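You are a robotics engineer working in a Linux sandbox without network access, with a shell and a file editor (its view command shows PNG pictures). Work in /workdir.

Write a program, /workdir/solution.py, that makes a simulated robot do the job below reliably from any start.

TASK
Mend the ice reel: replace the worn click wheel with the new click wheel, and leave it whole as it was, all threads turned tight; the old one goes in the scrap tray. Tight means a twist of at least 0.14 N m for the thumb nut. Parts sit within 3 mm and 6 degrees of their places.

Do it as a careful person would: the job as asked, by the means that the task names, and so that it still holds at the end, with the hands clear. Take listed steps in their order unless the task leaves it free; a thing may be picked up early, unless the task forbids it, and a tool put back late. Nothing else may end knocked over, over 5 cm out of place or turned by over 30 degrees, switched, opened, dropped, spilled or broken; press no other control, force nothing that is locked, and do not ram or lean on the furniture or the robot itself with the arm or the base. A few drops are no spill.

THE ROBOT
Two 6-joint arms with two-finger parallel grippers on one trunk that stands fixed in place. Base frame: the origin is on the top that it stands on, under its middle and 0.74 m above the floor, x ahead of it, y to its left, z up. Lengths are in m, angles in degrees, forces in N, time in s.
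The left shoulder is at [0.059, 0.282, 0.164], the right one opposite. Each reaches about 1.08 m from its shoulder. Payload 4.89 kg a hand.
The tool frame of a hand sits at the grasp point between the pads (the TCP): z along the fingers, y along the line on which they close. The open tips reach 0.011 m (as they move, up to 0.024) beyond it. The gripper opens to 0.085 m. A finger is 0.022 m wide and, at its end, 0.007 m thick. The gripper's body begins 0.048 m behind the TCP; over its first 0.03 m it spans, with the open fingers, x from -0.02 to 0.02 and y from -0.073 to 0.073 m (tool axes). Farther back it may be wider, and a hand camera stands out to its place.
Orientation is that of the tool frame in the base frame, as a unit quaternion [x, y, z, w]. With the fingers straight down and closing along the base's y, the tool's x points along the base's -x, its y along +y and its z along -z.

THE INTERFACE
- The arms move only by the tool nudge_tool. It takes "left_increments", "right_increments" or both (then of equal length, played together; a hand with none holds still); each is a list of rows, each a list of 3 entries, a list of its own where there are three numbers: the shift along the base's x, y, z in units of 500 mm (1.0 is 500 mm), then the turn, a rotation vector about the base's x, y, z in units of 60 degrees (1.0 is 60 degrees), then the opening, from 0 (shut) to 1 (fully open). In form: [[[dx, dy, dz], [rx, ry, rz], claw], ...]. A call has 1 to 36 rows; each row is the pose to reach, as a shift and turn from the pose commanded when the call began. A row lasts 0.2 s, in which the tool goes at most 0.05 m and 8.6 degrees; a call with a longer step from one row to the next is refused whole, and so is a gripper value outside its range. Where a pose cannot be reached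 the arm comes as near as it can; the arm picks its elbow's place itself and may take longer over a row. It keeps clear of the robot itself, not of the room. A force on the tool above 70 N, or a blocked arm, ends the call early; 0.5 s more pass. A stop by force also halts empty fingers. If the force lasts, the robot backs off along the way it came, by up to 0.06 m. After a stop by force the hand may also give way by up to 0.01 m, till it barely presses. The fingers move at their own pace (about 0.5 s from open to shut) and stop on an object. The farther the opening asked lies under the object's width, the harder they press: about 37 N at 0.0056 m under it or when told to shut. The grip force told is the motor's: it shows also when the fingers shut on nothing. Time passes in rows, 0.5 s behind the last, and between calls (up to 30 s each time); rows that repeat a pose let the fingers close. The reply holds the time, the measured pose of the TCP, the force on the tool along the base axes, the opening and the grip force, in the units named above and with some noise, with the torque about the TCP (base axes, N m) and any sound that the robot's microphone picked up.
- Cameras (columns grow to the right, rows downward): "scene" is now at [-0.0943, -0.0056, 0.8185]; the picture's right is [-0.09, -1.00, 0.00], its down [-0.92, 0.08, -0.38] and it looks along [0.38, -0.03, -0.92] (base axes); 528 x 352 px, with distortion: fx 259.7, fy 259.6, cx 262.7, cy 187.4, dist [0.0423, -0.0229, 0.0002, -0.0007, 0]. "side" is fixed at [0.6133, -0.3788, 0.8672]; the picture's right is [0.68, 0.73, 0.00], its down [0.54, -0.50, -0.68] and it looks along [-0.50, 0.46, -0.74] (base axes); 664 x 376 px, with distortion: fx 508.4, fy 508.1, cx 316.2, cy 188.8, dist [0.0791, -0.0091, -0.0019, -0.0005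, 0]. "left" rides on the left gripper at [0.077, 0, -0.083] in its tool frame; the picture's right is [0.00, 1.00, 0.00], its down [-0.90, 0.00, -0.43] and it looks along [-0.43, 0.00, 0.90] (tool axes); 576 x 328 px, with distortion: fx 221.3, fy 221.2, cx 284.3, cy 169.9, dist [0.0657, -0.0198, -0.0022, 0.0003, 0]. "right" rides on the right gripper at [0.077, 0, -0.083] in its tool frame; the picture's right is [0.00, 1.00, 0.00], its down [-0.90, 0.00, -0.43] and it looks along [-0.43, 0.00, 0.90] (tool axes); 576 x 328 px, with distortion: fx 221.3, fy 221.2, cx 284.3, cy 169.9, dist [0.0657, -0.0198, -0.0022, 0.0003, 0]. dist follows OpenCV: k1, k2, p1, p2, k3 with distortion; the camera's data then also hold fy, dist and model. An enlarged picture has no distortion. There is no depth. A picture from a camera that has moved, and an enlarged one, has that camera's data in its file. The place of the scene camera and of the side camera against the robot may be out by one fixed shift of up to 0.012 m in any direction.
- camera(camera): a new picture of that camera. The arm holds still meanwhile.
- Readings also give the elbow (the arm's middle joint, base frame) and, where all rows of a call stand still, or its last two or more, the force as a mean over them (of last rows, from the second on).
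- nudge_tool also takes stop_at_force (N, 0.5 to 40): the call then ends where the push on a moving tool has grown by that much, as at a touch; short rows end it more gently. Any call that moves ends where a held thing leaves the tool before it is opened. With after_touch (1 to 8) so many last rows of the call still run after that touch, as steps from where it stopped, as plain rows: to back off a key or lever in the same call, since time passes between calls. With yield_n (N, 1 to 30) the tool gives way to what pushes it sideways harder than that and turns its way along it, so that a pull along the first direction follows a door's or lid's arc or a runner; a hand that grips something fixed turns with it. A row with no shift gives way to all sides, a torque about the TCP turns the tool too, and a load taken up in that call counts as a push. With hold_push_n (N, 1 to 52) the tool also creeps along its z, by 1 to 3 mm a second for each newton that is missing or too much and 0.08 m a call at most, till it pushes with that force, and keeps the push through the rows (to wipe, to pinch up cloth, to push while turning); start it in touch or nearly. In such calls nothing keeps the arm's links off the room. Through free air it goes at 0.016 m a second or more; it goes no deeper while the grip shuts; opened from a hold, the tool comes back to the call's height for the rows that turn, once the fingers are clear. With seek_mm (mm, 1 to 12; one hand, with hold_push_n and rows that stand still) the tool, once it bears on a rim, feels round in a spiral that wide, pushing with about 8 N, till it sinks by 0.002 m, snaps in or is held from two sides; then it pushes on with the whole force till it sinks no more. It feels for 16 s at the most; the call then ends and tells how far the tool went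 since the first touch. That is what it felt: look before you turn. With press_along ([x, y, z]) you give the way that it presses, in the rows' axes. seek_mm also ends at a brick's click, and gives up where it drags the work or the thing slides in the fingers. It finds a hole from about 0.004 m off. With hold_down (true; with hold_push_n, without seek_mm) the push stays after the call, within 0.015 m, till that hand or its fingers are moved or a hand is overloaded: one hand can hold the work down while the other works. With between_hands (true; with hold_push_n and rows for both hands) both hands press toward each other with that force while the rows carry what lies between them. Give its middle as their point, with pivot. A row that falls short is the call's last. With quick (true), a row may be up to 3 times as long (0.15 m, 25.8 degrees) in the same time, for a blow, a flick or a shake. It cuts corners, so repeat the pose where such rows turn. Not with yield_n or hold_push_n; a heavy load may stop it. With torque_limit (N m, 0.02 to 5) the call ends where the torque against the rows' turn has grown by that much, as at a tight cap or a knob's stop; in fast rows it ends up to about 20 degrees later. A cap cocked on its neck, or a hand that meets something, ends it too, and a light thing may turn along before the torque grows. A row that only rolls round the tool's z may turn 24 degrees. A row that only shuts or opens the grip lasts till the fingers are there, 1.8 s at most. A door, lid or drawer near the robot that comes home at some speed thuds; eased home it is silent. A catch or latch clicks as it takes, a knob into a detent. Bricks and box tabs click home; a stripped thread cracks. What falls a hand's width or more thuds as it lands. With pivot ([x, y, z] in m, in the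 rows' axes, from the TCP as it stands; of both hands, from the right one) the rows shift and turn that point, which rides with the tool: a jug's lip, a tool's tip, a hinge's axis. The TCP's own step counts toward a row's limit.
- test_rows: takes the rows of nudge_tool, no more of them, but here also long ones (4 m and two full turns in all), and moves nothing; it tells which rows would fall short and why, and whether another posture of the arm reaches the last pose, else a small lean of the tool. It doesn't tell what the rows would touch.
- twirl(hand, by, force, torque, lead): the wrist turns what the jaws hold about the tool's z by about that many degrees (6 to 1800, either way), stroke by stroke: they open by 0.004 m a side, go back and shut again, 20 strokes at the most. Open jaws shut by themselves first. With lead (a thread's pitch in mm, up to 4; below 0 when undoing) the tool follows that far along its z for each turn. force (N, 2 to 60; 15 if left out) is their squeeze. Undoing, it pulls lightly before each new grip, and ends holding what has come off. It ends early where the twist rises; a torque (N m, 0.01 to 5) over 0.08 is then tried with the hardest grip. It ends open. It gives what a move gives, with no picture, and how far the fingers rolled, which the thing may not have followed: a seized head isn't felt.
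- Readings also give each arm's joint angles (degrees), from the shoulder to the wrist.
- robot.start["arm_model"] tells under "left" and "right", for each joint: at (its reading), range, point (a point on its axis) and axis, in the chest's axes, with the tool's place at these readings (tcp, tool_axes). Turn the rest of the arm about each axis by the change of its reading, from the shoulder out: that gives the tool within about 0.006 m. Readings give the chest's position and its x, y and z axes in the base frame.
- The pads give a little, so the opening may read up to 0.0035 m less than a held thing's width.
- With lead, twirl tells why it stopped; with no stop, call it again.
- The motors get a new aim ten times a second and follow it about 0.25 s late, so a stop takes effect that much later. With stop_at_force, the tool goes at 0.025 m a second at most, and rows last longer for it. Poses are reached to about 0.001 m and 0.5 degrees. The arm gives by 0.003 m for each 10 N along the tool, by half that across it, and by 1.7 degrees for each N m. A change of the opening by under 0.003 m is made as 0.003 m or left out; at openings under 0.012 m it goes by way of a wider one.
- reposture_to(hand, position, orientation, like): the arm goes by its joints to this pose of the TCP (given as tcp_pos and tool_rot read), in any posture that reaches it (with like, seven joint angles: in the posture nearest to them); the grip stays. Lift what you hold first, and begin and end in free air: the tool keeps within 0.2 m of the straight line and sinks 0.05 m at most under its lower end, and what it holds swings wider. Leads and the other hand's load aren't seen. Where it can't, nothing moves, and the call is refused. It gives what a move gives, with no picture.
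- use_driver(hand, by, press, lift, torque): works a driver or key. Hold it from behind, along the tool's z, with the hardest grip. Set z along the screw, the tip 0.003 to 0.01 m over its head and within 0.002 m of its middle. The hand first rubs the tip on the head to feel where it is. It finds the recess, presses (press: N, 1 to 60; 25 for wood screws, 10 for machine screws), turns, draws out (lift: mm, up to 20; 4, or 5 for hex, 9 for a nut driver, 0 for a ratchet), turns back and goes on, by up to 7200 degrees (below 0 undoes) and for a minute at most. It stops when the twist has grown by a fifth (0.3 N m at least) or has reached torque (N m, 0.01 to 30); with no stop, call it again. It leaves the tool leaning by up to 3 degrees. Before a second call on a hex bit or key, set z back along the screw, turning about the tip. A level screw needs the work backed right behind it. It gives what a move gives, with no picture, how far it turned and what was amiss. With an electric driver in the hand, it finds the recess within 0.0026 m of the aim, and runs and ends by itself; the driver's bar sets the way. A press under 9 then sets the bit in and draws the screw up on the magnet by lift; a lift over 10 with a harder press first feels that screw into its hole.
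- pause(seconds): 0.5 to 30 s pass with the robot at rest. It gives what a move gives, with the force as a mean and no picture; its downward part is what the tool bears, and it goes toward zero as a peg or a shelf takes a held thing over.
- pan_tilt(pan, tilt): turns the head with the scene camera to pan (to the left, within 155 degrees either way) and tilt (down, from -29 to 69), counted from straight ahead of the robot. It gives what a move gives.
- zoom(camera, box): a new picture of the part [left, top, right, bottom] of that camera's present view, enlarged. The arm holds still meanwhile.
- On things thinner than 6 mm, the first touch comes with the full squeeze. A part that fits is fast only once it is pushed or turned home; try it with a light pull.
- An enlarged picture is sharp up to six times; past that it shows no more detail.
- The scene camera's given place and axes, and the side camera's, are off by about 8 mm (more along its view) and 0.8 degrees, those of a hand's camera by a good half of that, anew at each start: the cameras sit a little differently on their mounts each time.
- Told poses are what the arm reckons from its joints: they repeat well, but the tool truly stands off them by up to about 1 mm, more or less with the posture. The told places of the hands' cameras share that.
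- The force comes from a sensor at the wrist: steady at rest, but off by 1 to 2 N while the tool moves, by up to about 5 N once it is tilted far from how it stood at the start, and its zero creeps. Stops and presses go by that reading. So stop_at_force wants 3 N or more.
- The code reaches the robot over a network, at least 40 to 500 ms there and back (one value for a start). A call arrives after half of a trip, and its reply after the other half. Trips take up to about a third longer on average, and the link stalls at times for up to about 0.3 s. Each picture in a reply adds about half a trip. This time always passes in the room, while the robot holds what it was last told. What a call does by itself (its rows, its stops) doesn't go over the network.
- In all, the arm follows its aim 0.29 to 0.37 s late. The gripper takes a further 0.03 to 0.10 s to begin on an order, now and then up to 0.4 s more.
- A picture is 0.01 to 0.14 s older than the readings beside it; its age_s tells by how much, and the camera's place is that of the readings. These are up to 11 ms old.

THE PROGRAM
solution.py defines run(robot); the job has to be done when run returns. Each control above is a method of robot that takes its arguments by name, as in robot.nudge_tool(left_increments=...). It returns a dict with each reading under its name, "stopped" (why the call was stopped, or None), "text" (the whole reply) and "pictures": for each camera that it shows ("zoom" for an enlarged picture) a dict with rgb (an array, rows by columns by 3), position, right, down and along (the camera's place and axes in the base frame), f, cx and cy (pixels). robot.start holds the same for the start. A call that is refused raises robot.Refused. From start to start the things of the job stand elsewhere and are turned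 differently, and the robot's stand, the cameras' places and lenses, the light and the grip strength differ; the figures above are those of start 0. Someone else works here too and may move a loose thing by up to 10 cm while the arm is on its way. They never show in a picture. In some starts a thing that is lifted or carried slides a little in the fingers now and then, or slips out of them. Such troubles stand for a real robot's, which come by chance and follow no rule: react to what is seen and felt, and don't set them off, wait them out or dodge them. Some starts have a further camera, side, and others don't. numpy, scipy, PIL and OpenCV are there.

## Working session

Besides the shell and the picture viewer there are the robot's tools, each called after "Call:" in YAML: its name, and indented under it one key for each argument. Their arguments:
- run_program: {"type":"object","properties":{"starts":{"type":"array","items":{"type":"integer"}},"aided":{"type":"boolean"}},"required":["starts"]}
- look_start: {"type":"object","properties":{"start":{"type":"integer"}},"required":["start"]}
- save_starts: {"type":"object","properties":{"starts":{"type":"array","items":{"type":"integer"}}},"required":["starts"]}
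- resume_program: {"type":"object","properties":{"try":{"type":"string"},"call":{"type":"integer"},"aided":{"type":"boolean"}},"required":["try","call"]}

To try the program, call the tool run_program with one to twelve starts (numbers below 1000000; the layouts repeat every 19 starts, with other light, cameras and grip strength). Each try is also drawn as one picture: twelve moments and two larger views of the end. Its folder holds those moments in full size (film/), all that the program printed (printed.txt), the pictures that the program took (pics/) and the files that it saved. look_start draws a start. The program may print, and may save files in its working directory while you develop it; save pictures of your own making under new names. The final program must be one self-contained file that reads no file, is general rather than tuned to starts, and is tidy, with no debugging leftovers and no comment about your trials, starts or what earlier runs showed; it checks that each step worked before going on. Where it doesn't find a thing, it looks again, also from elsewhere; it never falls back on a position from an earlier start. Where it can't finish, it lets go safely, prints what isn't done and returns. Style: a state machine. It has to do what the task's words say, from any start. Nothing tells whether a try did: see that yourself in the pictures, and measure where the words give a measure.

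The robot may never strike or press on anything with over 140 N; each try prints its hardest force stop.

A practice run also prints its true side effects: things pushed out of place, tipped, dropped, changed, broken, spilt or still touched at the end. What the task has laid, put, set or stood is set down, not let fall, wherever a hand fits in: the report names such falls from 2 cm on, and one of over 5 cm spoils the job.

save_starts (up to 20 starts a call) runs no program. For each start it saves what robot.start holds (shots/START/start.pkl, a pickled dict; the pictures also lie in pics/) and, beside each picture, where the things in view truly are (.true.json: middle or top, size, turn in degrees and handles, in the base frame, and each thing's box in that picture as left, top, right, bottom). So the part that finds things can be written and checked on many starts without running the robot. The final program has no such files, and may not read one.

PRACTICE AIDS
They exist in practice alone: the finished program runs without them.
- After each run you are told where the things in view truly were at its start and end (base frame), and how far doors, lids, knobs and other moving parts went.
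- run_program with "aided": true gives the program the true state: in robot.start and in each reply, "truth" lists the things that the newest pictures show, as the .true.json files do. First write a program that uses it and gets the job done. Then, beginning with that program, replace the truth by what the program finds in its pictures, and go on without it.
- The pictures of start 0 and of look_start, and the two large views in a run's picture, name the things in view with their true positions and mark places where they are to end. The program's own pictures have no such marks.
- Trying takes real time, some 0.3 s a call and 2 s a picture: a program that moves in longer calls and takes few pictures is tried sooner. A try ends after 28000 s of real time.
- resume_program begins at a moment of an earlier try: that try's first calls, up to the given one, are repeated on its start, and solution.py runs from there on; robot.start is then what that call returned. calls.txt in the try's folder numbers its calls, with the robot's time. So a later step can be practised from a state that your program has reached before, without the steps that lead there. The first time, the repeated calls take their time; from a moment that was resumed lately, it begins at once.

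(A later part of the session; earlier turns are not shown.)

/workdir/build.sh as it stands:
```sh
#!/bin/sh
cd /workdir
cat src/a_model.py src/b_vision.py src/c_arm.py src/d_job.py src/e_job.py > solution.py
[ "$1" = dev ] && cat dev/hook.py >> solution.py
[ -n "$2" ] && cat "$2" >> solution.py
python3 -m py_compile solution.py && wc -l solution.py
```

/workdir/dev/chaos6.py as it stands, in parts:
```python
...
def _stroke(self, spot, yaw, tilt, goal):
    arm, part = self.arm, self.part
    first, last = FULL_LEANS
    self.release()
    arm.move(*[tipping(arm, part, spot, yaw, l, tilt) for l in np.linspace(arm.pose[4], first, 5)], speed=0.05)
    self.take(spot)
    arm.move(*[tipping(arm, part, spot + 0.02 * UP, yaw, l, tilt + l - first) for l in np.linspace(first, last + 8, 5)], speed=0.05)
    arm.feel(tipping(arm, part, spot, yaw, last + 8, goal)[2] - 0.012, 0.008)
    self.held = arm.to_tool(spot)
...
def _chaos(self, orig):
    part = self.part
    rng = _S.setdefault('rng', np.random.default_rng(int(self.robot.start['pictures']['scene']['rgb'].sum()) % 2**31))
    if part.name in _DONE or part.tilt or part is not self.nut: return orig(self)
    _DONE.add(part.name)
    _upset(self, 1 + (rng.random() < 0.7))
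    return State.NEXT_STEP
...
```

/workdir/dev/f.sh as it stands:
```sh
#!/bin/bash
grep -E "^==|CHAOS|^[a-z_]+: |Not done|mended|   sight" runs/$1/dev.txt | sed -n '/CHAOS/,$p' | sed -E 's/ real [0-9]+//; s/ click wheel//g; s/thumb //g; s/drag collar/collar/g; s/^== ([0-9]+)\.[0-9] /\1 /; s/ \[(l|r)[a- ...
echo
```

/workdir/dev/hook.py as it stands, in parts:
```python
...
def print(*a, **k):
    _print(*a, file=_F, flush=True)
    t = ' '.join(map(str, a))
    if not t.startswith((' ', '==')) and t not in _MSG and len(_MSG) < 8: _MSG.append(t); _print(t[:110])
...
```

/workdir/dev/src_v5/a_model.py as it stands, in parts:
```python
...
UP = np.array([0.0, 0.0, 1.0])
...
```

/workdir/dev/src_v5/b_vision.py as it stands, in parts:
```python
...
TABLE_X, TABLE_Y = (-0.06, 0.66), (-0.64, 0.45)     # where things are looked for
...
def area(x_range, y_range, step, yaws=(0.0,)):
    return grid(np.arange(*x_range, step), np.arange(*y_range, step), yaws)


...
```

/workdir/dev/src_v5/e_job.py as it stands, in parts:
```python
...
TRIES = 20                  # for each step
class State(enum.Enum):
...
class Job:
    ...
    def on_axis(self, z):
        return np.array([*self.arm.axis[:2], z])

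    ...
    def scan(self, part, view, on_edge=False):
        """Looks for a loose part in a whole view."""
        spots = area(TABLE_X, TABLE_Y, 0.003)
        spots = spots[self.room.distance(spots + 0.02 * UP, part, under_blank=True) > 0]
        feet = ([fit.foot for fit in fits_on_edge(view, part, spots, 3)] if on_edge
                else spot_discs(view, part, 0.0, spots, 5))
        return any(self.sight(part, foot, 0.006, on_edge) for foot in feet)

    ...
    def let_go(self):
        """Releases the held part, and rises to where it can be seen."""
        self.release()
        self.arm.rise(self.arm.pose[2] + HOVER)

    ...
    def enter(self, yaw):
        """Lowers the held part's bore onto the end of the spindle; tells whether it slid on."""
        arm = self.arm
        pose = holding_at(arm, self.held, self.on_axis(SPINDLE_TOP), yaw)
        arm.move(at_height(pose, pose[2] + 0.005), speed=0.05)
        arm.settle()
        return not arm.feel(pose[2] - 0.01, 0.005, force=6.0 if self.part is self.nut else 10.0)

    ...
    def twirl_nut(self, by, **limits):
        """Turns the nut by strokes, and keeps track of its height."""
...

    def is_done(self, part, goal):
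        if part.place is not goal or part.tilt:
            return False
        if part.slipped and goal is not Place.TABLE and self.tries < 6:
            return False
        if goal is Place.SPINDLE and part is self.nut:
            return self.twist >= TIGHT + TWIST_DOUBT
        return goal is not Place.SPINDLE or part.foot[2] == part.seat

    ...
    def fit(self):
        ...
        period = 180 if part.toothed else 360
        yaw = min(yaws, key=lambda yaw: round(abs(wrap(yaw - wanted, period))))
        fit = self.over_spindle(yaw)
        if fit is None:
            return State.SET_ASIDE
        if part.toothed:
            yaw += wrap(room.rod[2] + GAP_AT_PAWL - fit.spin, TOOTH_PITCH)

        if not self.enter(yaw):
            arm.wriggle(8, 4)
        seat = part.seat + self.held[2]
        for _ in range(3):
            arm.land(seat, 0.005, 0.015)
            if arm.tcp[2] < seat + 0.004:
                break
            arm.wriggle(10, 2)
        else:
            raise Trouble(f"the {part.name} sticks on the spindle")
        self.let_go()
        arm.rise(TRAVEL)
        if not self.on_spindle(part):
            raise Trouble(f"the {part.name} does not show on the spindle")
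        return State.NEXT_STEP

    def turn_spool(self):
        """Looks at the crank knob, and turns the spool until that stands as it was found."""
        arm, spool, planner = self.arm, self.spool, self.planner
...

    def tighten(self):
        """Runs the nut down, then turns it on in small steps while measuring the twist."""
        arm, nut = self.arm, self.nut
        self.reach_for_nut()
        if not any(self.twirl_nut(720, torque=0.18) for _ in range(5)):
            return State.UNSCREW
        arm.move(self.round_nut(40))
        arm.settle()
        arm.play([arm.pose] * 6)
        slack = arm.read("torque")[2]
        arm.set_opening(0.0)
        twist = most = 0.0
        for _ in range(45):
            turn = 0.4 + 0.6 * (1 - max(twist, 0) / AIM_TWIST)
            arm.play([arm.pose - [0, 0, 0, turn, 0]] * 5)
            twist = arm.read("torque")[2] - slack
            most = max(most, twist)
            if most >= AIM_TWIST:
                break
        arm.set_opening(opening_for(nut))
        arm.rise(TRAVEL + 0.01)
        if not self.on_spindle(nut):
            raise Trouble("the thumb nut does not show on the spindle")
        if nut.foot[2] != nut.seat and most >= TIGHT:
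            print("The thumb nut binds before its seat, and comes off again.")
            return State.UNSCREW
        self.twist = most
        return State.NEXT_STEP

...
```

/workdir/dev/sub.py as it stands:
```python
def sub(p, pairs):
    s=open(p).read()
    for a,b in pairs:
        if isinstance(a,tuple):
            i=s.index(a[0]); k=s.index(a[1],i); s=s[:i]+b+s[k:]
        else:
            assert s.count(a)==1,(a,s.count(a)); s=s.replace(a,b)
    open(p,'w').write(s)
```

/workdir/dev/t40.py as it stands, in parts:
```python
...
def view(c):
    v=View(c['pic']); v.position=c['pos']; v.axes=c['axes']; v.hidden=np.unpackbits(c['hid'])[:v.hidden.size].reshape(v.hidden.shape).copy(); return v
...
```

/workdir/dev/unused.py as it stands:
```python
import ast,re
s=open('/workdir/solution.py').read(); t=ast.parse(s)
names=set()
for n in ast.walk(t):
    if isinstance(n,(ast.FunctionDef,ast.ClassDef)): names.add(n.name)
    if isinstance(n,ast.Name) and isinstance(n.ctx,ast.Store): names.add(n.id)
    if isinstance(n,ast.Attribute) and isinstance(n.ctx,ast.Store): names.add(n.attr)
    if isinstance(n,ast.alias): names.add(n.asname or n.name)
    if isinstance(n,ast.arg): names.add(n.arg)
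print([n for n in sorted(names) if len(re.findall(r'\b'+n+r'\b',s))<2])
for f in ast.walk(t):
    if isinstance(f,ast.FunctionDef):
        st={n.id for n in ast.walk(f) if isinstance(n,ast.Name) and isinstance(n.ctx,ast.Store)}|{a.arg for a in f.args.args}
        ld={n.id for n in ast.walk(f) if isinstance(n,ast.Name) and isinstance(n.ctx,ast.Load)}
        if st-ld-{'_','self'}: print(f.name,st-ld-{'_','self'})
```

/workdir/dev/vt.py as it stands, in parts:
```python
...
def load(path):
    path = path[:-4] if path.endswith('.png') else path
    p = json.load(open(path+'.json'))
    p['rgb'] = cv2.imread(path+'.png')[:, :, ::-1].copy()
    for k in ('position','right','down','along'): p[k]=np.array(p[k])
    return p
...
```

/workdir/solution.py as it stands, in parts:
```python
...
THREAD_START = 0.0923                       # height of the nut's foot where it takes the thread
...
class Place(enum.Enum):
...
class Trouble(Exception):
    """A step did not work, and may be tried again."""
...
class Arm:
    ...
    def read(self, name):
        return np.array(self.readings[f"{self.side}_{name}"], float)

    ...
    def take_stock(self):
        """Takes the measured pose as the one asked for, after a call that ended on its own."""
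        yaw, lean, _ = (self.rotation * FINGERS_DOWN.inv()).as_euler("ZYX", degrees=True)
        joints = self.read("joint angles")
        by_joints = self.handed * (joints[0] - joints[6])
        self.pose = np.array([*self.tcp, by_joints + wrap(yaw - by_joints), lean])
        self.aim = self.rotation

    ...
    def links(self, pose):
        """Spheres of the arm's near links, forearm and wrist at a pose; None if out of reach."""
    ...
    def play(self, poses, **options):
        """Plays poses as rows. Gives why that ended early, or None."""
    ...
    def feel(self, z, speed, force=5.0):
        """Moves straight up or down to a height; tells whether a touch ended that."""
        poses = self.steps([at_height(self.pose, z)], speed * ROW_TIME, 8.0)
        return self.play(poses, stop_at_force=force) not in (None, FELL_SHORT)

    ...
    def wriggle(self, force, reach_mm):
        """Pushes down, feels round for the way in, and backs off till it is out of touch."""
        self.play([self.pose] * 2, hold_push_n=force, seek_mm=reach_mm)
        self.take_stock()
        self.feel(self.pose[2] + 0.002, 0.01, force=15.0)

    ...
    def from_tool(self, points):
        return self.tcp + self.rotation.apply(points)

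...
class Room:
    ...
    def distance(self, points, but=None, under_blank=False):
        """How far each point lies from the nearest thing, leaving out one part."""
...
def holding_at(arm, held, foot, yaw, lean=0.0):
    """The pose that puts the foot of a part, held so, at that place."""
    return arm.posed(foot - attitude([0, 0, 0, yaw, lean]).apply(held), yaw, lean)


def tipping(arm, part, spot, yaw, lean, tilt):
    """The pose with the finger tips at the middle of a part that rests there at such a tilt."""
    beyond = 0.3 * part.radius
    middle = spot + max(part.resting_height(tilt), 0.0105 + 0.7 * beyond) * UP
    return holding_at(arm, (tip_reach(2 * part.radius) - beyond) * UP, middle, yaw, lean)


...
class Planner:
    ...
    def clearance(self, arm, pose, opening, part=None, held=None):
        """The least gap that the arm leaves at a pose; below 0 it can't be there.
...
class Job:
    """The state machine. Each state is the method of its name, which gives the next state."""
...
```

```bash
cd /workdir && awk '/== .* lift thumb/{p=1} /CHAOS/{exit} p' runs/029_start6104/dev.txt | cut -c1-150 | head -20
python3 - <<'E'
import sys; sys.path.insert(0,'dev')
from sub import sub
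s=open('src/e_job.py').read()
a=s.index("            self.enter(yaw)\n            if attempt:"); b=s.index("    def tighten(self):")
old=s[a:b]
new='''            if not self.enter(yaw):
                if attempt:
                    arm.wriggle(6, 3)
                foot = arm.from_tool(self.held)
                arm.play([holding_at(arm, self.held, foot, yaw - t) for t in range(8, 181, 8)],
                         hold_push_n=5, torque_limit=0.12)
                arm.take_stock()
                if arm.feel(arm.pose[2] + 0.005, 0.004):
                    self.let_go()
                    nut.foot, nut.place = self.on_axis(THREAD_START), Place.SPINDLE
                    return State.TIGHTEN
            if arm.from_tool(self.held)[2] < THREAD_START:
                print("The thumb nut slides past its thread, and is tried the other way up.")
                nut.foot, nut.tilt = self.on_axis(nut.seat), 180
                return State.LIFT
        raise Trouble("the thumb nut does not take its thread")

'''
sub('src/e_job.py',[(old,new),
('''        if not any(self.twirl_nut(720, torque=0.18) for _ in range(5)):
            return State.UNSCREW
''','''        if not any(self.twirl_nut(720, torque=0.18) for _ in range(5)):
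            return self.thread_anew("turns without getting tight")
'''),
('''            print("The thumb nut binds before its seat, and comes off again.")
            return State.UNSCREW
''','''            return self.thread_anew("binds before its seat")
'''),
('''    def is_done(self, part, goal):
''','''    def thread_anew(self, fault):
        """The state to go on with when the nut has not run down its thread as it should."""
        print(f"The thumb nut {fault}.")
        self.tries += TRIES // 5
        return State.UNSCREW if self.tries <= TRIES else State.GIVE_UP

    def is_done(self, part, goal):
''')])
E
./build.sh; awk 'length>100' solution.py; sed -n '/def start_thread/,/def tighten/p' solution.py
```

```text
== 312.5 lift thumb nut [left] real 348
      313.3 nudge_tool {'stop_at_force': 30.0} p [0.2801, -0.1297, 0.1252] F [0.3, 0.3, -0.3] Tz 0.02 w 0.0268 : 
    approach left [ 0.275   0.12    0.0271 -0.     -0.0911] of 18 merit 0.0351
      321.6 nudge_tool {'stop_at_force': 7.0} p [0.2751, 0.1202, 0.0309] F [0.6, 0.3, 0.7] Tz 0.03 w 0.0268 : 
      323.7 nudge_tool {'stop_at_force': 5.0} p [0.2749, 0.1204, 0.0268] F [0.6, 0.5, 0.5] Tz 0.03 w 0.0268 : stopped in row 7 (left hand): touch
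      337.7 nudge_tool {'stop_at_force': 5.0} p [0.2897, 0.1206, 0.0289] F [-0.3, -0.1, 1.8] Tz 0.07 w 0.0268 : the left wrist leant on something, up 
1884 solution.py
    def start_thread(self):
        """Sets the nut on the spindle, gives it half a turn, and tries it with a light pull."""
        arm, nut = self.arm, self.nut
        yaw, self.knob_checked = arm.azimuth(arm.axis) + 90, False
        for attempt in range(3):
            if self.over_spindle(yaw) is None:
                return State.SET_ASIDE
            if not self.enter(yaw):
                if attempt:
                    arm.wriggle(6, 3)
                foot = arm.from_tool(self.held)
                arm.play([holding_at(arm, self.held, foot, yaw - t) for t in range(8, 181, 8)],
                         hold_push_n=5, torque_limit=0.12)
                arm.take_stock()
                if arm.feel(arm.pose[2] + 0.005, 0.004):
                    self.let_go()
                    nut.foot, nut.place = self.on_axis(THREAD_START), Place.SPINDLE
                    return State.TIGHTEN
            if arm.from_tool(self.held)[2] < THREAD_START:
                print("The thumb nut slides past its thread, and is tried the other way up.")
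                nut.foot, nut.tilt = self.on_axis(nut.seat), 180
                return State.LIFT
        raise Trouble("the thumb nut does not take its thread")

    def tighten(self):
```

```bash
cd /workdir && grep -n "leant on" runs/029_start6104/dev.txt | cut -c1-420; echo; for f in $(grep -l "leant on" runs/*/dev.txt); do echo -n "$f: "; awk '/^==/{s=$3" "$4" "$5} /leant on/{print s}' $f | sort | uniq -c | tr '\n' ';'; echo; done; grep -l "leant on" runs/*/calls.txt 2>/dev/null | tr '\n' ' '
cat > dev/t43.py <<'E'
import sys,pickle; sys.path.insert(0,'/workdir')
from solution import *
L=pickle.load(open('/workdir/runs/029_start6104/log.pkl','rb'))
g=lambda fn:[e['r'] for e in L if e['fn']==fn and e['r'] is not None]
import glob
st=pickle.load(open(sorted(glob.glob('/workdir/shots/*/start.pkl'))[0],'rb'))
class R: start=st; Refused=Exception
j=Job(R()); j.room.rod=g('find_rod')[-1]; j.room.leaflet=g('find_leaflet')[-1]; j.room.tray=g('find_tray')[0]
print('leaflet',j.room.leaflet)
arm=j.arms[1]; spot=np.array([0.2749,0.1205,0])
for lean in (-35,0,30,40,44,48):
    p=tipping(arm,j.nut,spot,0.0,lean,0); near,fore,wr=arm.links(p)
    print(lean, round(j.planner.clearance(arm,p,0.038,j.nut),4), 'wrist gap', (j.room.distance(wr[:,:3])-wr[:,3]).min().round(4))
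E
python3 dev/t43.py
```

```text
70:      337.7 nudge_tool {'stop_at_force': 5.0} p [0.2897, 0.1206, 0.0289] F [-0.3, -0.1, 1.8] Tz 0.07 w 0.0268 : the left wrist leant on something, up to 10 N | stopped in row 15 (left hand): touch

runs/026_start6105/dev.txt:       1 lift worn click;
runs/029_start6104/dev.txt:       1 lift thumb nut;
leaflet [ 0.50625  -0.087625  0.375   ]
-35 0.034 wrist gap 0.067
0 0.034 wrist gap 0.1174
30 0.034 wrist gap 0.0682
40 0.0152 wrist gap 0.0212
44 -0.004 wrist gap 0.002
48 -0.0228 wrist gap -0.0168
```

```bash
cd /workdir && grep -n -A6 "leant on" runs/026_start6105/dev.txt | cut -c1-230; ./build.sh dev dev/chaos6.py
```

```text
200:      750.0 nudge_tool {'stop_at_force': 5.0} p [0.3939, -0.2706, 0.0317] F [1.1, 3.0, 2.5] Tz 0.39 w 0.0368 : the left forearm leant on something, up to 5 N | stopped in row 16 (left hand): touch
201-CHAOS upset worn click wheel x1 at [ 0.3806 -0.2704  0.    ] yaw 0
202-== 756.8 locate worn click wheel [left] real 683
203-    fit_part #61 worn click wheel mid [0.3304 0.0205 0.0754] tilt 0.0 spin -7.5 m 0.16 true None
204-    fit_part #63 worn click wheel mid [ 0.2229 -0.6406  0.005 ] tilt 0.0 spin 7.7 m 0.09 true ([0.374, -0.271, 0.019], -90.0, 90)
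205-    fit_part #63 worn click wheel mid [ 0.2229 -0.6324  0.005 ] tilt 0.0 spin -1.3 m 0.08 true ([0.374, -0.271, 0.019], -90.0, 90)
206-    has_tone #63 worn click wheel True
2010 solution.py
```

Call:
run_program:
  starts: [1171,1163,6100,6116,6109]
  aided: true

```text
start 1171: the program ran to its end; ended at 970 s after 283 calls; force stops 0; side effects: none; picture: runs/030_start1171/film.png
truly, at the start (base frame, m): new click wheel middle [0.425, -0.028, 0.005], turned 109.0 degrees; reel spool middle [0.33, -0.03, 0.069], turned -90.0 degrees; drag collar middle [0.33, -0.03, 0.079], turned -90.0 degrees; thumb nut middle [0.33, -0.03, 0.093], turned -90.0 degrees; scrap tray top [0.422, -0.222, 0.004], turned -32.0 degrees; reel leaflet middle [0.664, -0.044, 0.133], turned -89.0 degrees; scrap tray middle [0.422, -0.222, 0.012], turned -32.0 degrees
truly, at the end (base frame, m): new click wheel middle [0.33, -0.03, 0.047], turned 70.0 degrees; reel spool middle [0.33, -0.03, 0.069], turned -91.0 degrees; drag collar middle [0.33, -0.03, 0.079], turned -98.0 degrees; thumb nut middle [0.33, -0.03, 0.093], turned 36.0 degrees; worn click wheel middle [0.419, -0.225, 0.009], turned -167.0 degrees; scrap tray top [0.422, -0.222, 0.004], turned -32.0 degrees; reel leaflet middle [0.664, -0.044, 0.133], turned -89.0 degrees
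CHAOS upset thumb nut x2 at [ 0.2151 -0.0305  0.    ] yaw -80
The thumb nut slides past its thread, and is tried the other way up.
The reel is mended, and its thumb nut is tight with 0.25 N m.

start 1163: the program ran to its end; ended at 899 s after 286 calls; force stops 0; side effects: none; picture: runs/030_start1163/film.png
truly, at the start (base frame, m): new click wheel middle [0.302, -0.257, 0.005], turned 125.0 degrees; reel spool middle [0.23, 0.02, 0.069], turned -90.0 degrees; drag collar middle [0.23, 0.02, 0.079], turned -90.0 degrees; thumb nut middle [0.23, 0.02, 0.093], turned -90.0 degrees; scrap tray top [0.345, -0.039, 0.004], turned 100.0 degrees; reel leaflet middle [0.545, 0.045, 0.133], turned -88.0 degrees; scrap tray middle [0.345, -0.039, 0.012], turned 100.0 degrees
truly, at the end (base frame, m): new click wheel middle [0.23, 0.02, 0.047], turned 90.0 degrees; reel spool middle [0.23, 0.02, 0.069], turned -89.0 degrees; drag collar middle [0.23, 0.02, 0.079], turned -90.0 degrees; thumb nut middle [0.23, 0.02, 0.093], turned 9.0 degrees; worn click wheel middle [0.346, -0.039, 0.009], turned -34.0 degrees; scrap tray top [0.345, -0.039, 0.004], turned 100.0 degrees; reel leaflet middle [0.545, 0.045, 0.133], turned -88.0 degrees
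CHAOS upset thumb nut x2 at [0.3353 0.1496 0.    ] yaw -80
The thumb nut slides past its thread, and is tried the other way up.
The reel is mended, and its thumb nut is tight with 0.21 N m.

start 6100: the program ran to its end; ended at 955 s after 302 calls; force stops 0; side effects: none; picture: runs/030_start6100/film.png
truly, at the start (base frame, m): new click wheel middle [0.354, -0.392, 0.005], turned -69.0 degrees; reel spool middle [0.23, -0.08, 0.069], turned -90.0 degrees; drag collar middle [0.23, -0.08, 0.079], turned -90.0 degrees; thumb nut middle [0.23, -0.08, 0.093], turned -90.0 degrees; scrap tray top [0.241, -0.23, 0.004], turned 37.0 degrees; reel leaflet middle [0.551, -0.191, 0.133], turned -89.0 degrees; scrap tray middle [0.241, -0.23, 0.012], turned 37.0 degrees
truly, at the end (base frame, m): new click wheel middle [0.23, -0.08, 0.047], turned -90.0 degrees; reel spool middle [0.23, -0.08, 0.069], turned -92.0 degrees; drag collar middle [0.23, -0.08, 0.079], turned -107.0 degrees; thumb nut middle [0.23, -0.08, 0.093], turned 7.0 degrees; worn click wheel middle [0.258, -0.219, 0.009], turned -23.0 degrees; scrap tray top [0.241, -0.23, 0.004], turned 37.0 degrees
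truly, parts that move: lake window left casement turns from 0 (shut) to 60 (open) degrees: 0 at the start, 0 to 0 on the way, 0 at the end
CHAOS upset thumb nut x2 at [ 0.3651 -0.15    0.    ] yaw -80
The thumb nut slides past its thread, and is tried the other way up.
The reel is mended, and its thumb nut is tight with 0.22 N m.

start 6116: the program ran to its end; ended at 2244 s after 1274 calls; force stops 0; side effects: none; picture: runs/030_start6116/film.png
truly, at the start (base frame, m): new click wheel middle [0.232, -0.131, 0.005], turned 70.0 degrees; reel spool middle [0.33, 0.02, 0.069], turned -90.0 degrees; drag collar middle [0.33, 0.02, 0.079], turned -90.0 degrees; thumb nut middle [0.33, 0.02, 0.093], turned -90.0 degrees; scrap tray top [0.32, -0.32, 0.004], turned -90.0 degrees; reel leaflet middle [0.623, -0.09, 0.133], turned -83.0 degrees; scrap tray middle [0.32, -0.32, 0.012], turned -90.0 degrees
truly, at the end (base frame, m): new click wheel middle [0.33, 0.02, 0.047], turned 31.0 degrees; reel spool middle [0.33, 0.02, 0.069], turned -89.0 degrees; drag collar middle [0.33, 0.02, 0.079], turned -90.0 degrees; thumb nut middle [0.33, 0.02, 0.093], turned -4.0 degrees; worn click wheel middle [0.327, -0.322, 0.009], turned -45.0 degrees; scrap tray top [0.325, -0.321, 0.004], turned -90.0 degrees
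CHAOS upset thumb nut x1 at [ 0.4401 -0.0599  0.    ] yaw -70
grasp: the fingers did not shut on the thumb nut
The thumb nut slides past its thread, and is tried the other way up.
The reel is mended, and its thumb nut is tight with 0.23 N m.

start 6109: the program ran to its end; ended at 960 s after 294 calls; force stops 0; side effects: none; picture: runs/030_start6109/film.png
truly, at the start (base frame, m): new click wheel middle [0.468, -0.088, 0.005], turned -36.0 degrees; reel spool middle [0.33, -0.08, 0.069], turned -90.0 degrees; drag collar middle [0.33, -0.08, 0.079], turned -90.0 degrees; thumb nut middle [0.33, -0.08, 0.093], turned -90.0 degrees; scrap tray top [0.397, -0.256, 0.004], turned -35.0 degrees; reel leaflet middle [0.626, -0.152, 0.133], turned -88.0 degrees; scrap tray middle [0.397, -0.256, 0.012], turned -35.0 degrees
truly, at the end (base frame, m): new click wheel middle [0.33, -0.08, 0.047], turned -88.0 degrees; reel spool middle [0.33, -0.08, 0.069], turned -89.0 degrees; drag collar middle [0.33, -0.08, 0.079], turned -90.0 degrees; thumb nut middle [0.33, -0.08, 0.093], turned 14.0 degrees; worn click wheel middle [0.392, -0.259, 0.009], turned -170.0 degrees; scrap tray top [0.397, -0.256, 0.004], turned -35.0 degrees
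CHAOS upset thumb nut x2 at [0.44  0.045 0.   ] yaw -50
set_aside: a move ended early (stopped in row 8 (left hand): the held thing left the tool; the commanded pose 
The thumb nut slides past its thread, and is tried the other way up.
The reel is mended, and its thumb nut is tight with 0.21 N m.
```

```bash
cd /workdir && ./build.sh >/dev/null; dev/f.sh 030_start6116; grep -E "   sight thumb" runs/030_start6116/dev.txt | grep -E "> True" | cut -c1-150; python3 - <<'E'
import pickle
L=pickle.load(open('/workdir/runs/030_start6116/log.pkl','rb')); last=None
for e in L:
    if e['fn']=='pic' and e.get('truth'):
        for t in e['truth']:
            if t['name']=='scrap tray' and 'top' in t:
                v=(t['top'],t['yaw'])
                if v!=last: print(e['n'],e['state'],e['side'],v, 'prev seen', seen if last else None)
                last=v; seen=(e['n'],e['state'])
E
grep -c "leant on" runs/030*/dev.txt
```

```text
CHAOS upset nut x1 at [ 0.4401 -0.0599  0.    ] yaw -70;353 locate nut/l;  STT tilt 90 spin 0 (-159.0, 90);547 grasp nut/l;547 drag nut/l;569 locate nut/l;  STF tilt 90 spin 0 (-159.0, 90);  STF tilt 90 spin 0 (-159.0, 90);  STT tilt 90 spin -1 (-159.0, 90);757 grasp nut/l;757 drag nut/l;780 locate nut/l;  SFT tilt 0 spin -1 (-159.0, 90);870 grasp nut/l;870 drag nut/l;889 locate nut/l;  STF tilt 0 spin -1 (-159.0, 90);  STF tilt 0 spin -1 (-159.0, 90);  STF tilt 0 spin -1 (-159.0, 90);  STF tilt 0 spin -1 (-159.0, 90);  STF tilt 0 spin -1 (-159.0, 90);  STF tilt 0 spin -1 (-159.0, 90);  STF tilt 0 spin -1 (-159.0, 90);  STT tilt 90 spin 1 (-159.0, 90);1106 grasp nut/l;1106 drag nut/l;1125 locate nut/l;  STF tilt 90 spin 1 (-159.0, 90);  STF tilt 90 spin 1 (-159.0, 90);  STT tilt 90 spin 1 (-159.0, 90);1317 grasp nut/l;1317 drag nut/l;1339 locate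 nut/l;  STF tilt 90 spin 1 (-159.0, 90);  STF tilt 90 spin 1 (-159.0, 90);  STT tilt 90 spin 0 (-159.0, 90);1533 grasp nut/l;  STT tilt 90 spin -5 (-159.0, 90);1574 grasp nut/r;  STT tilt 90 spin -4 (-159.0, 90);grasp: the fingers did not shut on the nut;1612 recover nut/l;1617 locate nut/l;  SFT tilt 0 spin -4 (-159.0, 90);1660 grasp collar/l;1675 lift collar/l;1677 set_aside collar/l;  SFT tilt 0 spin 30 (-60.0, 0);1688 grasp spool/l;1699 lift spool/l;1702 set_aside spool/l;  SFT tilt 0 spin -107 (-105.0, 0);1714 grasp worn/l;1734 lift worn/l;1737 scrap worn/l;  SFT tilt 0 spin 45 (-45.0, 0);1766 grasp new/l;  SFT tilt 0 spin 0 (70.0, 0);1781 lift new/l;1783 fit new/l;1803 grasp spool/l;  SFT tilt 0 spin -107 (-105.0, 0);1818 lift spool/l;1820 fit spool/l;1839 grasp collar/l;  SFT tilt 0 spin 30 (-60.0, 0);1852 lift collar/l;1854 fit collar/l;1875 turn_spool nut/l;1875 grasp nut/l;  STT tilt 90 spin 112 (-159.0, 90);1883 grasp nut/l;  STT tilt 90 spin 109 (-159.0, 90);1897 lift nut/l;1900 turn_over nut/l;  STT tilt 0 spin 116 true None;1928 grasp nut/l;  STT tilt 0 spin 116 true None;1941 lift nut/l;1943 start_thread nut/l;1953 lift nut/l;1955 turn_over nut/l;  STT tilt 0 spin 101 (-102.0, 0);1998 turn_spool nut/l;2000 grasp nut/l;  STT tilt 0 spin 101 (-102.0, 0);2013 lift nut/l;2016 start_thread nut/l;2040 tighten nut/l;2230 inspect /l;  SFT tilt 0 spin 45 (-45.0, 0);The reel is mended, and its nut is tight with 0.23 N m.;== end pictures 670;
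   sight thumb nut edge=True -> True foot [ 0.3681 -0.032   0.    ] tilt 90 spin 0 true ([0.44, -0.056, 0.013], -159.0, 90)
   sight thumb nut edge=True -> True foot [ 0.3676 -0.0314  0.    ] tilt 90 spin -1 true ([0.44, -0.056, 0.013], -159.0, 90)
   sight thumb nut edge=False -> True foot [ 0.2862 -0.3679  0.004 ] tilt 0 spin -1 true ([0.44, -0.056, 0.013], -159.0, 90)
   sight thumb nut edge=True -> True foot [ 0.3753 -0.3221  0.    ] tilt 90 spin 1 true ([0.44, -0.056, 0.013], -159.0, 90)
   sight thumb nut edge=True -> True foot [ 0.3763 -0.317   0.    ] tilt 90 spin 1 true ([0.44, -0.056, 0.013], -159.0, 90)
   sight thumb nut edge=True -> True foot [ 0.3803 -0.35    0.    ] tilt 90 spin 0 true ([0.44, -0.056, 0.013], -159.0, 90)
   sight thumb nut edge=True -> True foot [ 0.3887 -0.3356  0.    ] tilt 90 spin -5 true ([0.44, -0.056, 0.013], -159.0, 90)
   sight thumb nut edge=True -> True foot [ 0.3872 -0.3354  0.    ] tilt 90 spin -4 true ([0.44, -0.056, 0.013], -159.0, 90)
   sight thumb nut edge=False -> True foot [ 0.4321 -0.0616  0.    ] tilt 0 spin -4 true ([0.44, -0.056, 0.013], -159.0, 90)
   sight thumb nut edge=True -> True foot [ 0.4405 -0.0554  0.    ] tilt 90 spin 112 true ([0.44, -0.056, 0.013], -159.0, 90)
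   sight thumb nut edge=True -> True foot [ 0.4391 -0.0561  0.    ] tilt 90 spin 109 true ([0.44, -0.056, 0.013], -159.0, 90)
   sight thumb nut edge=True -> True foot [0.2156 0.0179 0.    ] tilt 0 spin 116 true None
   sight thumb nut edge=True -> True foot [0.2159 0.0178 0.    ] tilt 0 spin 116 true None
   sight thumb nut edge=True -> True foot [0.2165 0.0149 0.    ] tilt 0 spin 101 true ([0.216, 0.015, 0.008], -102.0, 0)
   sight thumb nut edge=True -> True foot [0.2165 0.0151 0.    ] tilt 0 spin 101 true ([0.216, 0.015, 0.008], -102.0, 0)
1 survey right ([0.32, -0.32, 0.004], -90.0) prev seen None
509 locate left ([0.325, -0.321, 0.004], -90.0) prev seen (508, 'locate')
runs/030_start1163/dev.txt:0
runs/030_start1171/dev.txt:0
runs/030_start6100/dev.txt:0
runs/030_start6109/dev.txt:0
runs/030_start6116/dev.txt:0
```

```bash
cd /workdir && python3 - <<'E'
import sys; sys.path.insert(0,'dev')
from sub import sub
sub('src/e_job.py',[('''        """Looks for a loose part in a whole view."""
        spots = area(TABLE_X, TABLE_Y, 0.003)
        spots = spots[self.room.distance(spots + 0.02 * UP, part, under_blank=True) > 0]
''','''        """Looks for a loose part in a whole view, wherever there is room for it."""
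        spots = area(TABLE_X, TABLE_Y, 0.003)
        free = self.room.distance(spots + 0.02 * UP, part, under_blank=True)
        spots = spots[free > (0.02 if on_edge else 0.008)]
''')])
E
sed 's/_upset(self, 1 + (rng.random() < 0.7))/_upset(self, 1)/; s/last + 8/last + 4/g' dev/chaos6.py > dev/chaos7.py; ./build.sh dev dev/chaos7.py
```

```text
2011 solution.py
```

Call:
run_program:
  starts: [6116,6100,6101,1163]
  aided: true

```text
start 6116: the program ran to its end; ended at 1001 s after 355 calls; force stops 0; side effects: none; picture: runs/031_start6116/film.png
truly, at the start (base frame, m): new click wheel middle [0.232, -0.131, 0.005], turned 70.0 degrees; reel spool middle [0.33, 0.02, 0.069], turned -90.0 degrees; drag collar middle [0.33, 0.02, 0.079], turned -90.0 degrees; thumb nut middle [0.33, 0.02, 0.093], turned -90.0 degrees; scrap tray top [0.32, -0.32, 0.004], turned -90.0 degrees; reel leaflet middle [0.623, -0.09, 0.133], turned -83.0 degrees; scrap tray middle [0.32, -0.32, 0.012], turned -90.0 degrees
truly, at the end (base frame, m): new click wheel middle [0.33, 0.02, 0.047], turned 30.0 degrees; reel spool middle [0.33, 0.02, 0.069], turned -89.0 degrees; drag collar middle [0.33, 0.02, 0.079], turned -92.0 degrees; thumb nut middle [0.33, 0.02, 0.093], turned -11.0 degrees; worn click wheel middle [0.322, -0.319, 0.009], turned -43.0 degrees; scrap tray top [0.32, -0.32, 0.004], turned -90.0 degrees
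CHAOS upset thumb nut x1 at [ 0.4395 -0.0302  0.    ] yaw -90
The thumb nut slides past its thread, and is tried the other way up.
The reel is mended, and its thumb nut is tight with 0.21 N m.

start 6100: the program ran to its end; ended at 960 s after 329 calls; force stops 0; side effects: none; picture: runs/031_start6100/film.png
truly, at the start (base frame, m): new click wheel middle [0.354, -0.392, 0.005], turned -69.0 degrees; reel spool middle [0.23, -0.08, 0.069], turned -90.0 degrees; drag collar middle [0.23, -0.08, 0.079], turned -90.0 degrees; thumb nut middle [0.23, -0.08, 0.093], turned -90.0 degrees; scrap tray top [0.241, -0.23, 0.004], turned 37.0 degrees; reel leaflet middle [0.551, -0.191, 0.133], turned -89.0 degrees; scrap tray middle [0.241, -0.23, 0.012], turned 37.0 degrees
truly, at the end (base frame, m): new click wheel middle [0.23, -0.08, 0.047], turned -90.0 degrees; reel spool middle [0.23, -0.08, 0.069], turned -89.0 degrees; drag collar middle [0.23, -0.08, 0.079], turned -102.0 degrees; thumb nut middle [0.23, -0.08, 0.093], turned 175.0 degrees; worn click wheel middle [0.259, -0.223, 0.009], turned -48.0 degrees; scrap tray top [0.241, -0.23, 0.004], turned 37.0 degrees
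truly, parts that move: lake window left casement turns from 0 (shut) to 60 (open) degrees: 0 at the start, 0 to 0 on the way, 0 at the end
CHAOS upset thumb nut x1 at [ 0.335  -0.1203  0.    ] yaw 100
The reel is mended, and its thumb nut is tight with 0.22 N m.

start 6101: the program ran to its end; ended at 1241 s after 494 calls; force stops 0; side effects: none; picture: runs/031_start6101/film.png
truly, at the start (base frame, m): new click wheel middle [0.304, 0.008, 0.005], turned 97.0 degrees; reel spool middle [0.23, 0.02, 0.069], turned -90.0 degrees; drag collar middle [0.23, 0.02, 0.079], turned -90.0 degrees; thumb nut middle [0.23, 0.02, 0.093], turned -90.0 degrees; scrap tray top [0.22, -0.32, 0.004], turned -90.0 degrees; reel leaflet middle [0.487, 0.073, 0.133], turned -81.0 degrees; tackle window right casement middle [0.819, -0.469, 0.648], turned to 0.0 degrees (shut 0.0, open 60.0); lake window left casement middle [0.819, -0.031, 0.648], turned to 0.0 degrees (shut 0.0, open 60.0)
truly, at the end (base frame, m): new click wheel middle [0.23, 0.02, 0.047], turned 151.0 degrees; reel spool middle [0.23, 0.02, 0.069], turned -89.0 degrees; drag collar middle [0.23, 0.02, 0.079], turned -90.0 degrees; thumb nut middle [0.23, 0.02, 0.093], turned -82.0 degrees; worn click wheel middle [0.226, -0.305, 0.009], turned -105.0 degrees; scrap tray top [0.22, -0.32, 0.004], turned -90.0 degrees; reel leaflet middle [0.487, 0.073, 0.133], turned -81.0 degrees
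truly, parts that move: tackle window right casement turns from 0 (shut) to 60 (open) degrees: 0 at the start, 0 to 0 on the way, 0 at the end; lake window left casement turns from 0 (shut) to 60 (open) degrees: 0 at the start, 0 to 0 on the way, 0 at the end; lake window right casement turns from 0 (shut) to 60 (open) degrees: 0 at the start, 0 to 0 on the way, 0 at the end
CHAOS upset thumb nut x1 at [ 0.3356 -0.0755  0.    ] yaw -90
The thumb nut slides past its thread, and is tried the other way up.
The reel is mended, and its thumb nut is tight with 0.23 N m.

start 1163: the program ran to its end; ended at 1137 s after 466 calls; force stops 0; side effects: none; picture: runs/031_start1163/film.png
truly, at the start (base frame, m): new click wheel middle [0.302, -0.257, 0.005], turned 125.0 degrees; reel spool middle [0.23, 0.02, 0.069], turned -90.0 degrees; drag collar middle [0.23, 0.02, 0.079], turned -90.0 degrees; thumb nut middle [0.23, 0.02, 0.093], turned -90.0 degrees; scrap tray top [0.345, -0.039, 0.004], turned 100.0 degrees; reel leaflet middle [0.545, 0.045, 0.133], turned -88.0 degrees; scrap tray middle [0.345, -0.039, 0.012], turned 100.0 degrees
truly, at the end (base frame, m): new click wheel middle [0.23, 0.02, 0.047], turned 90.0 degrees; reel spool middle [0.23, 0.02, 0.069], turned -90.0 degrees; drag collar middle [0.23, 0.02, 0.079], turned -90.0 degrees; thumb nut middle [0.23, 0.02, 0.093], turned -24.0 degrees; worn click wheel middle [0.346, -0.038, 0.009], turned -33.0 degrees; scrap tray top [0.345, -0.039, 0.004], turned 100.0 degrees; reel leaflet middle [0.545, 0.045, 0.133], turned -88.0 degrees
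CHAOS upset thumb nut x1 at [0.335  0.1493 0.    ] yaw -80
The thumb nut slides past its thread, and is tried the other way up.
The reel is mended, and its thumb nut is tight with 0.22 N m.
```

```bash
cd /workdir && ./build.sh && awk 'length>100' solution.py; python3 dev/unused.py; grep -nEi "truth|chaos|pickle|open\(|start [0-9]|debug|todo" solution.py; grep -n "^import\|^from" solution.py; grep -n "print(" solution.py; cp solution.py dev/solution_v6.py; rm -rf dev/src_v6; cp -r src dev/src_v6; md5sum solution.py
```

```text
1885 solution.py
['calibrate', 'give_up', 'grasp', 'inspect', 'locate', 'next_step', 'recover', 'set_aside', 'start_thread', 'survey', 'turn_over', 'turn_spool', 'unscrew']
10:import enum
11:import itertools
12:from dataclasses import dataclass
14:import cv2
15:import numpy as np
16:from scipy.optimize import least_squares
17:from scipy.spatial.transform import Rotation
1216:                print(f"{state.name.lower()}: {trouble}")
1455:        print(f"The thumb nut {fault}.")
1796:                print("The thumb nut slides past its thread, and is tried the other way up.")
1846:        print(f"The reel is mended, and its thumb nut is tight with {self.twist:.2f} N m.")
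1874:        print(f"Not done: {'; '.join(undone) or 'the last look at the work'}.")
0b33b6c808af1c710cbff3ff8965eba6  solution.py
```

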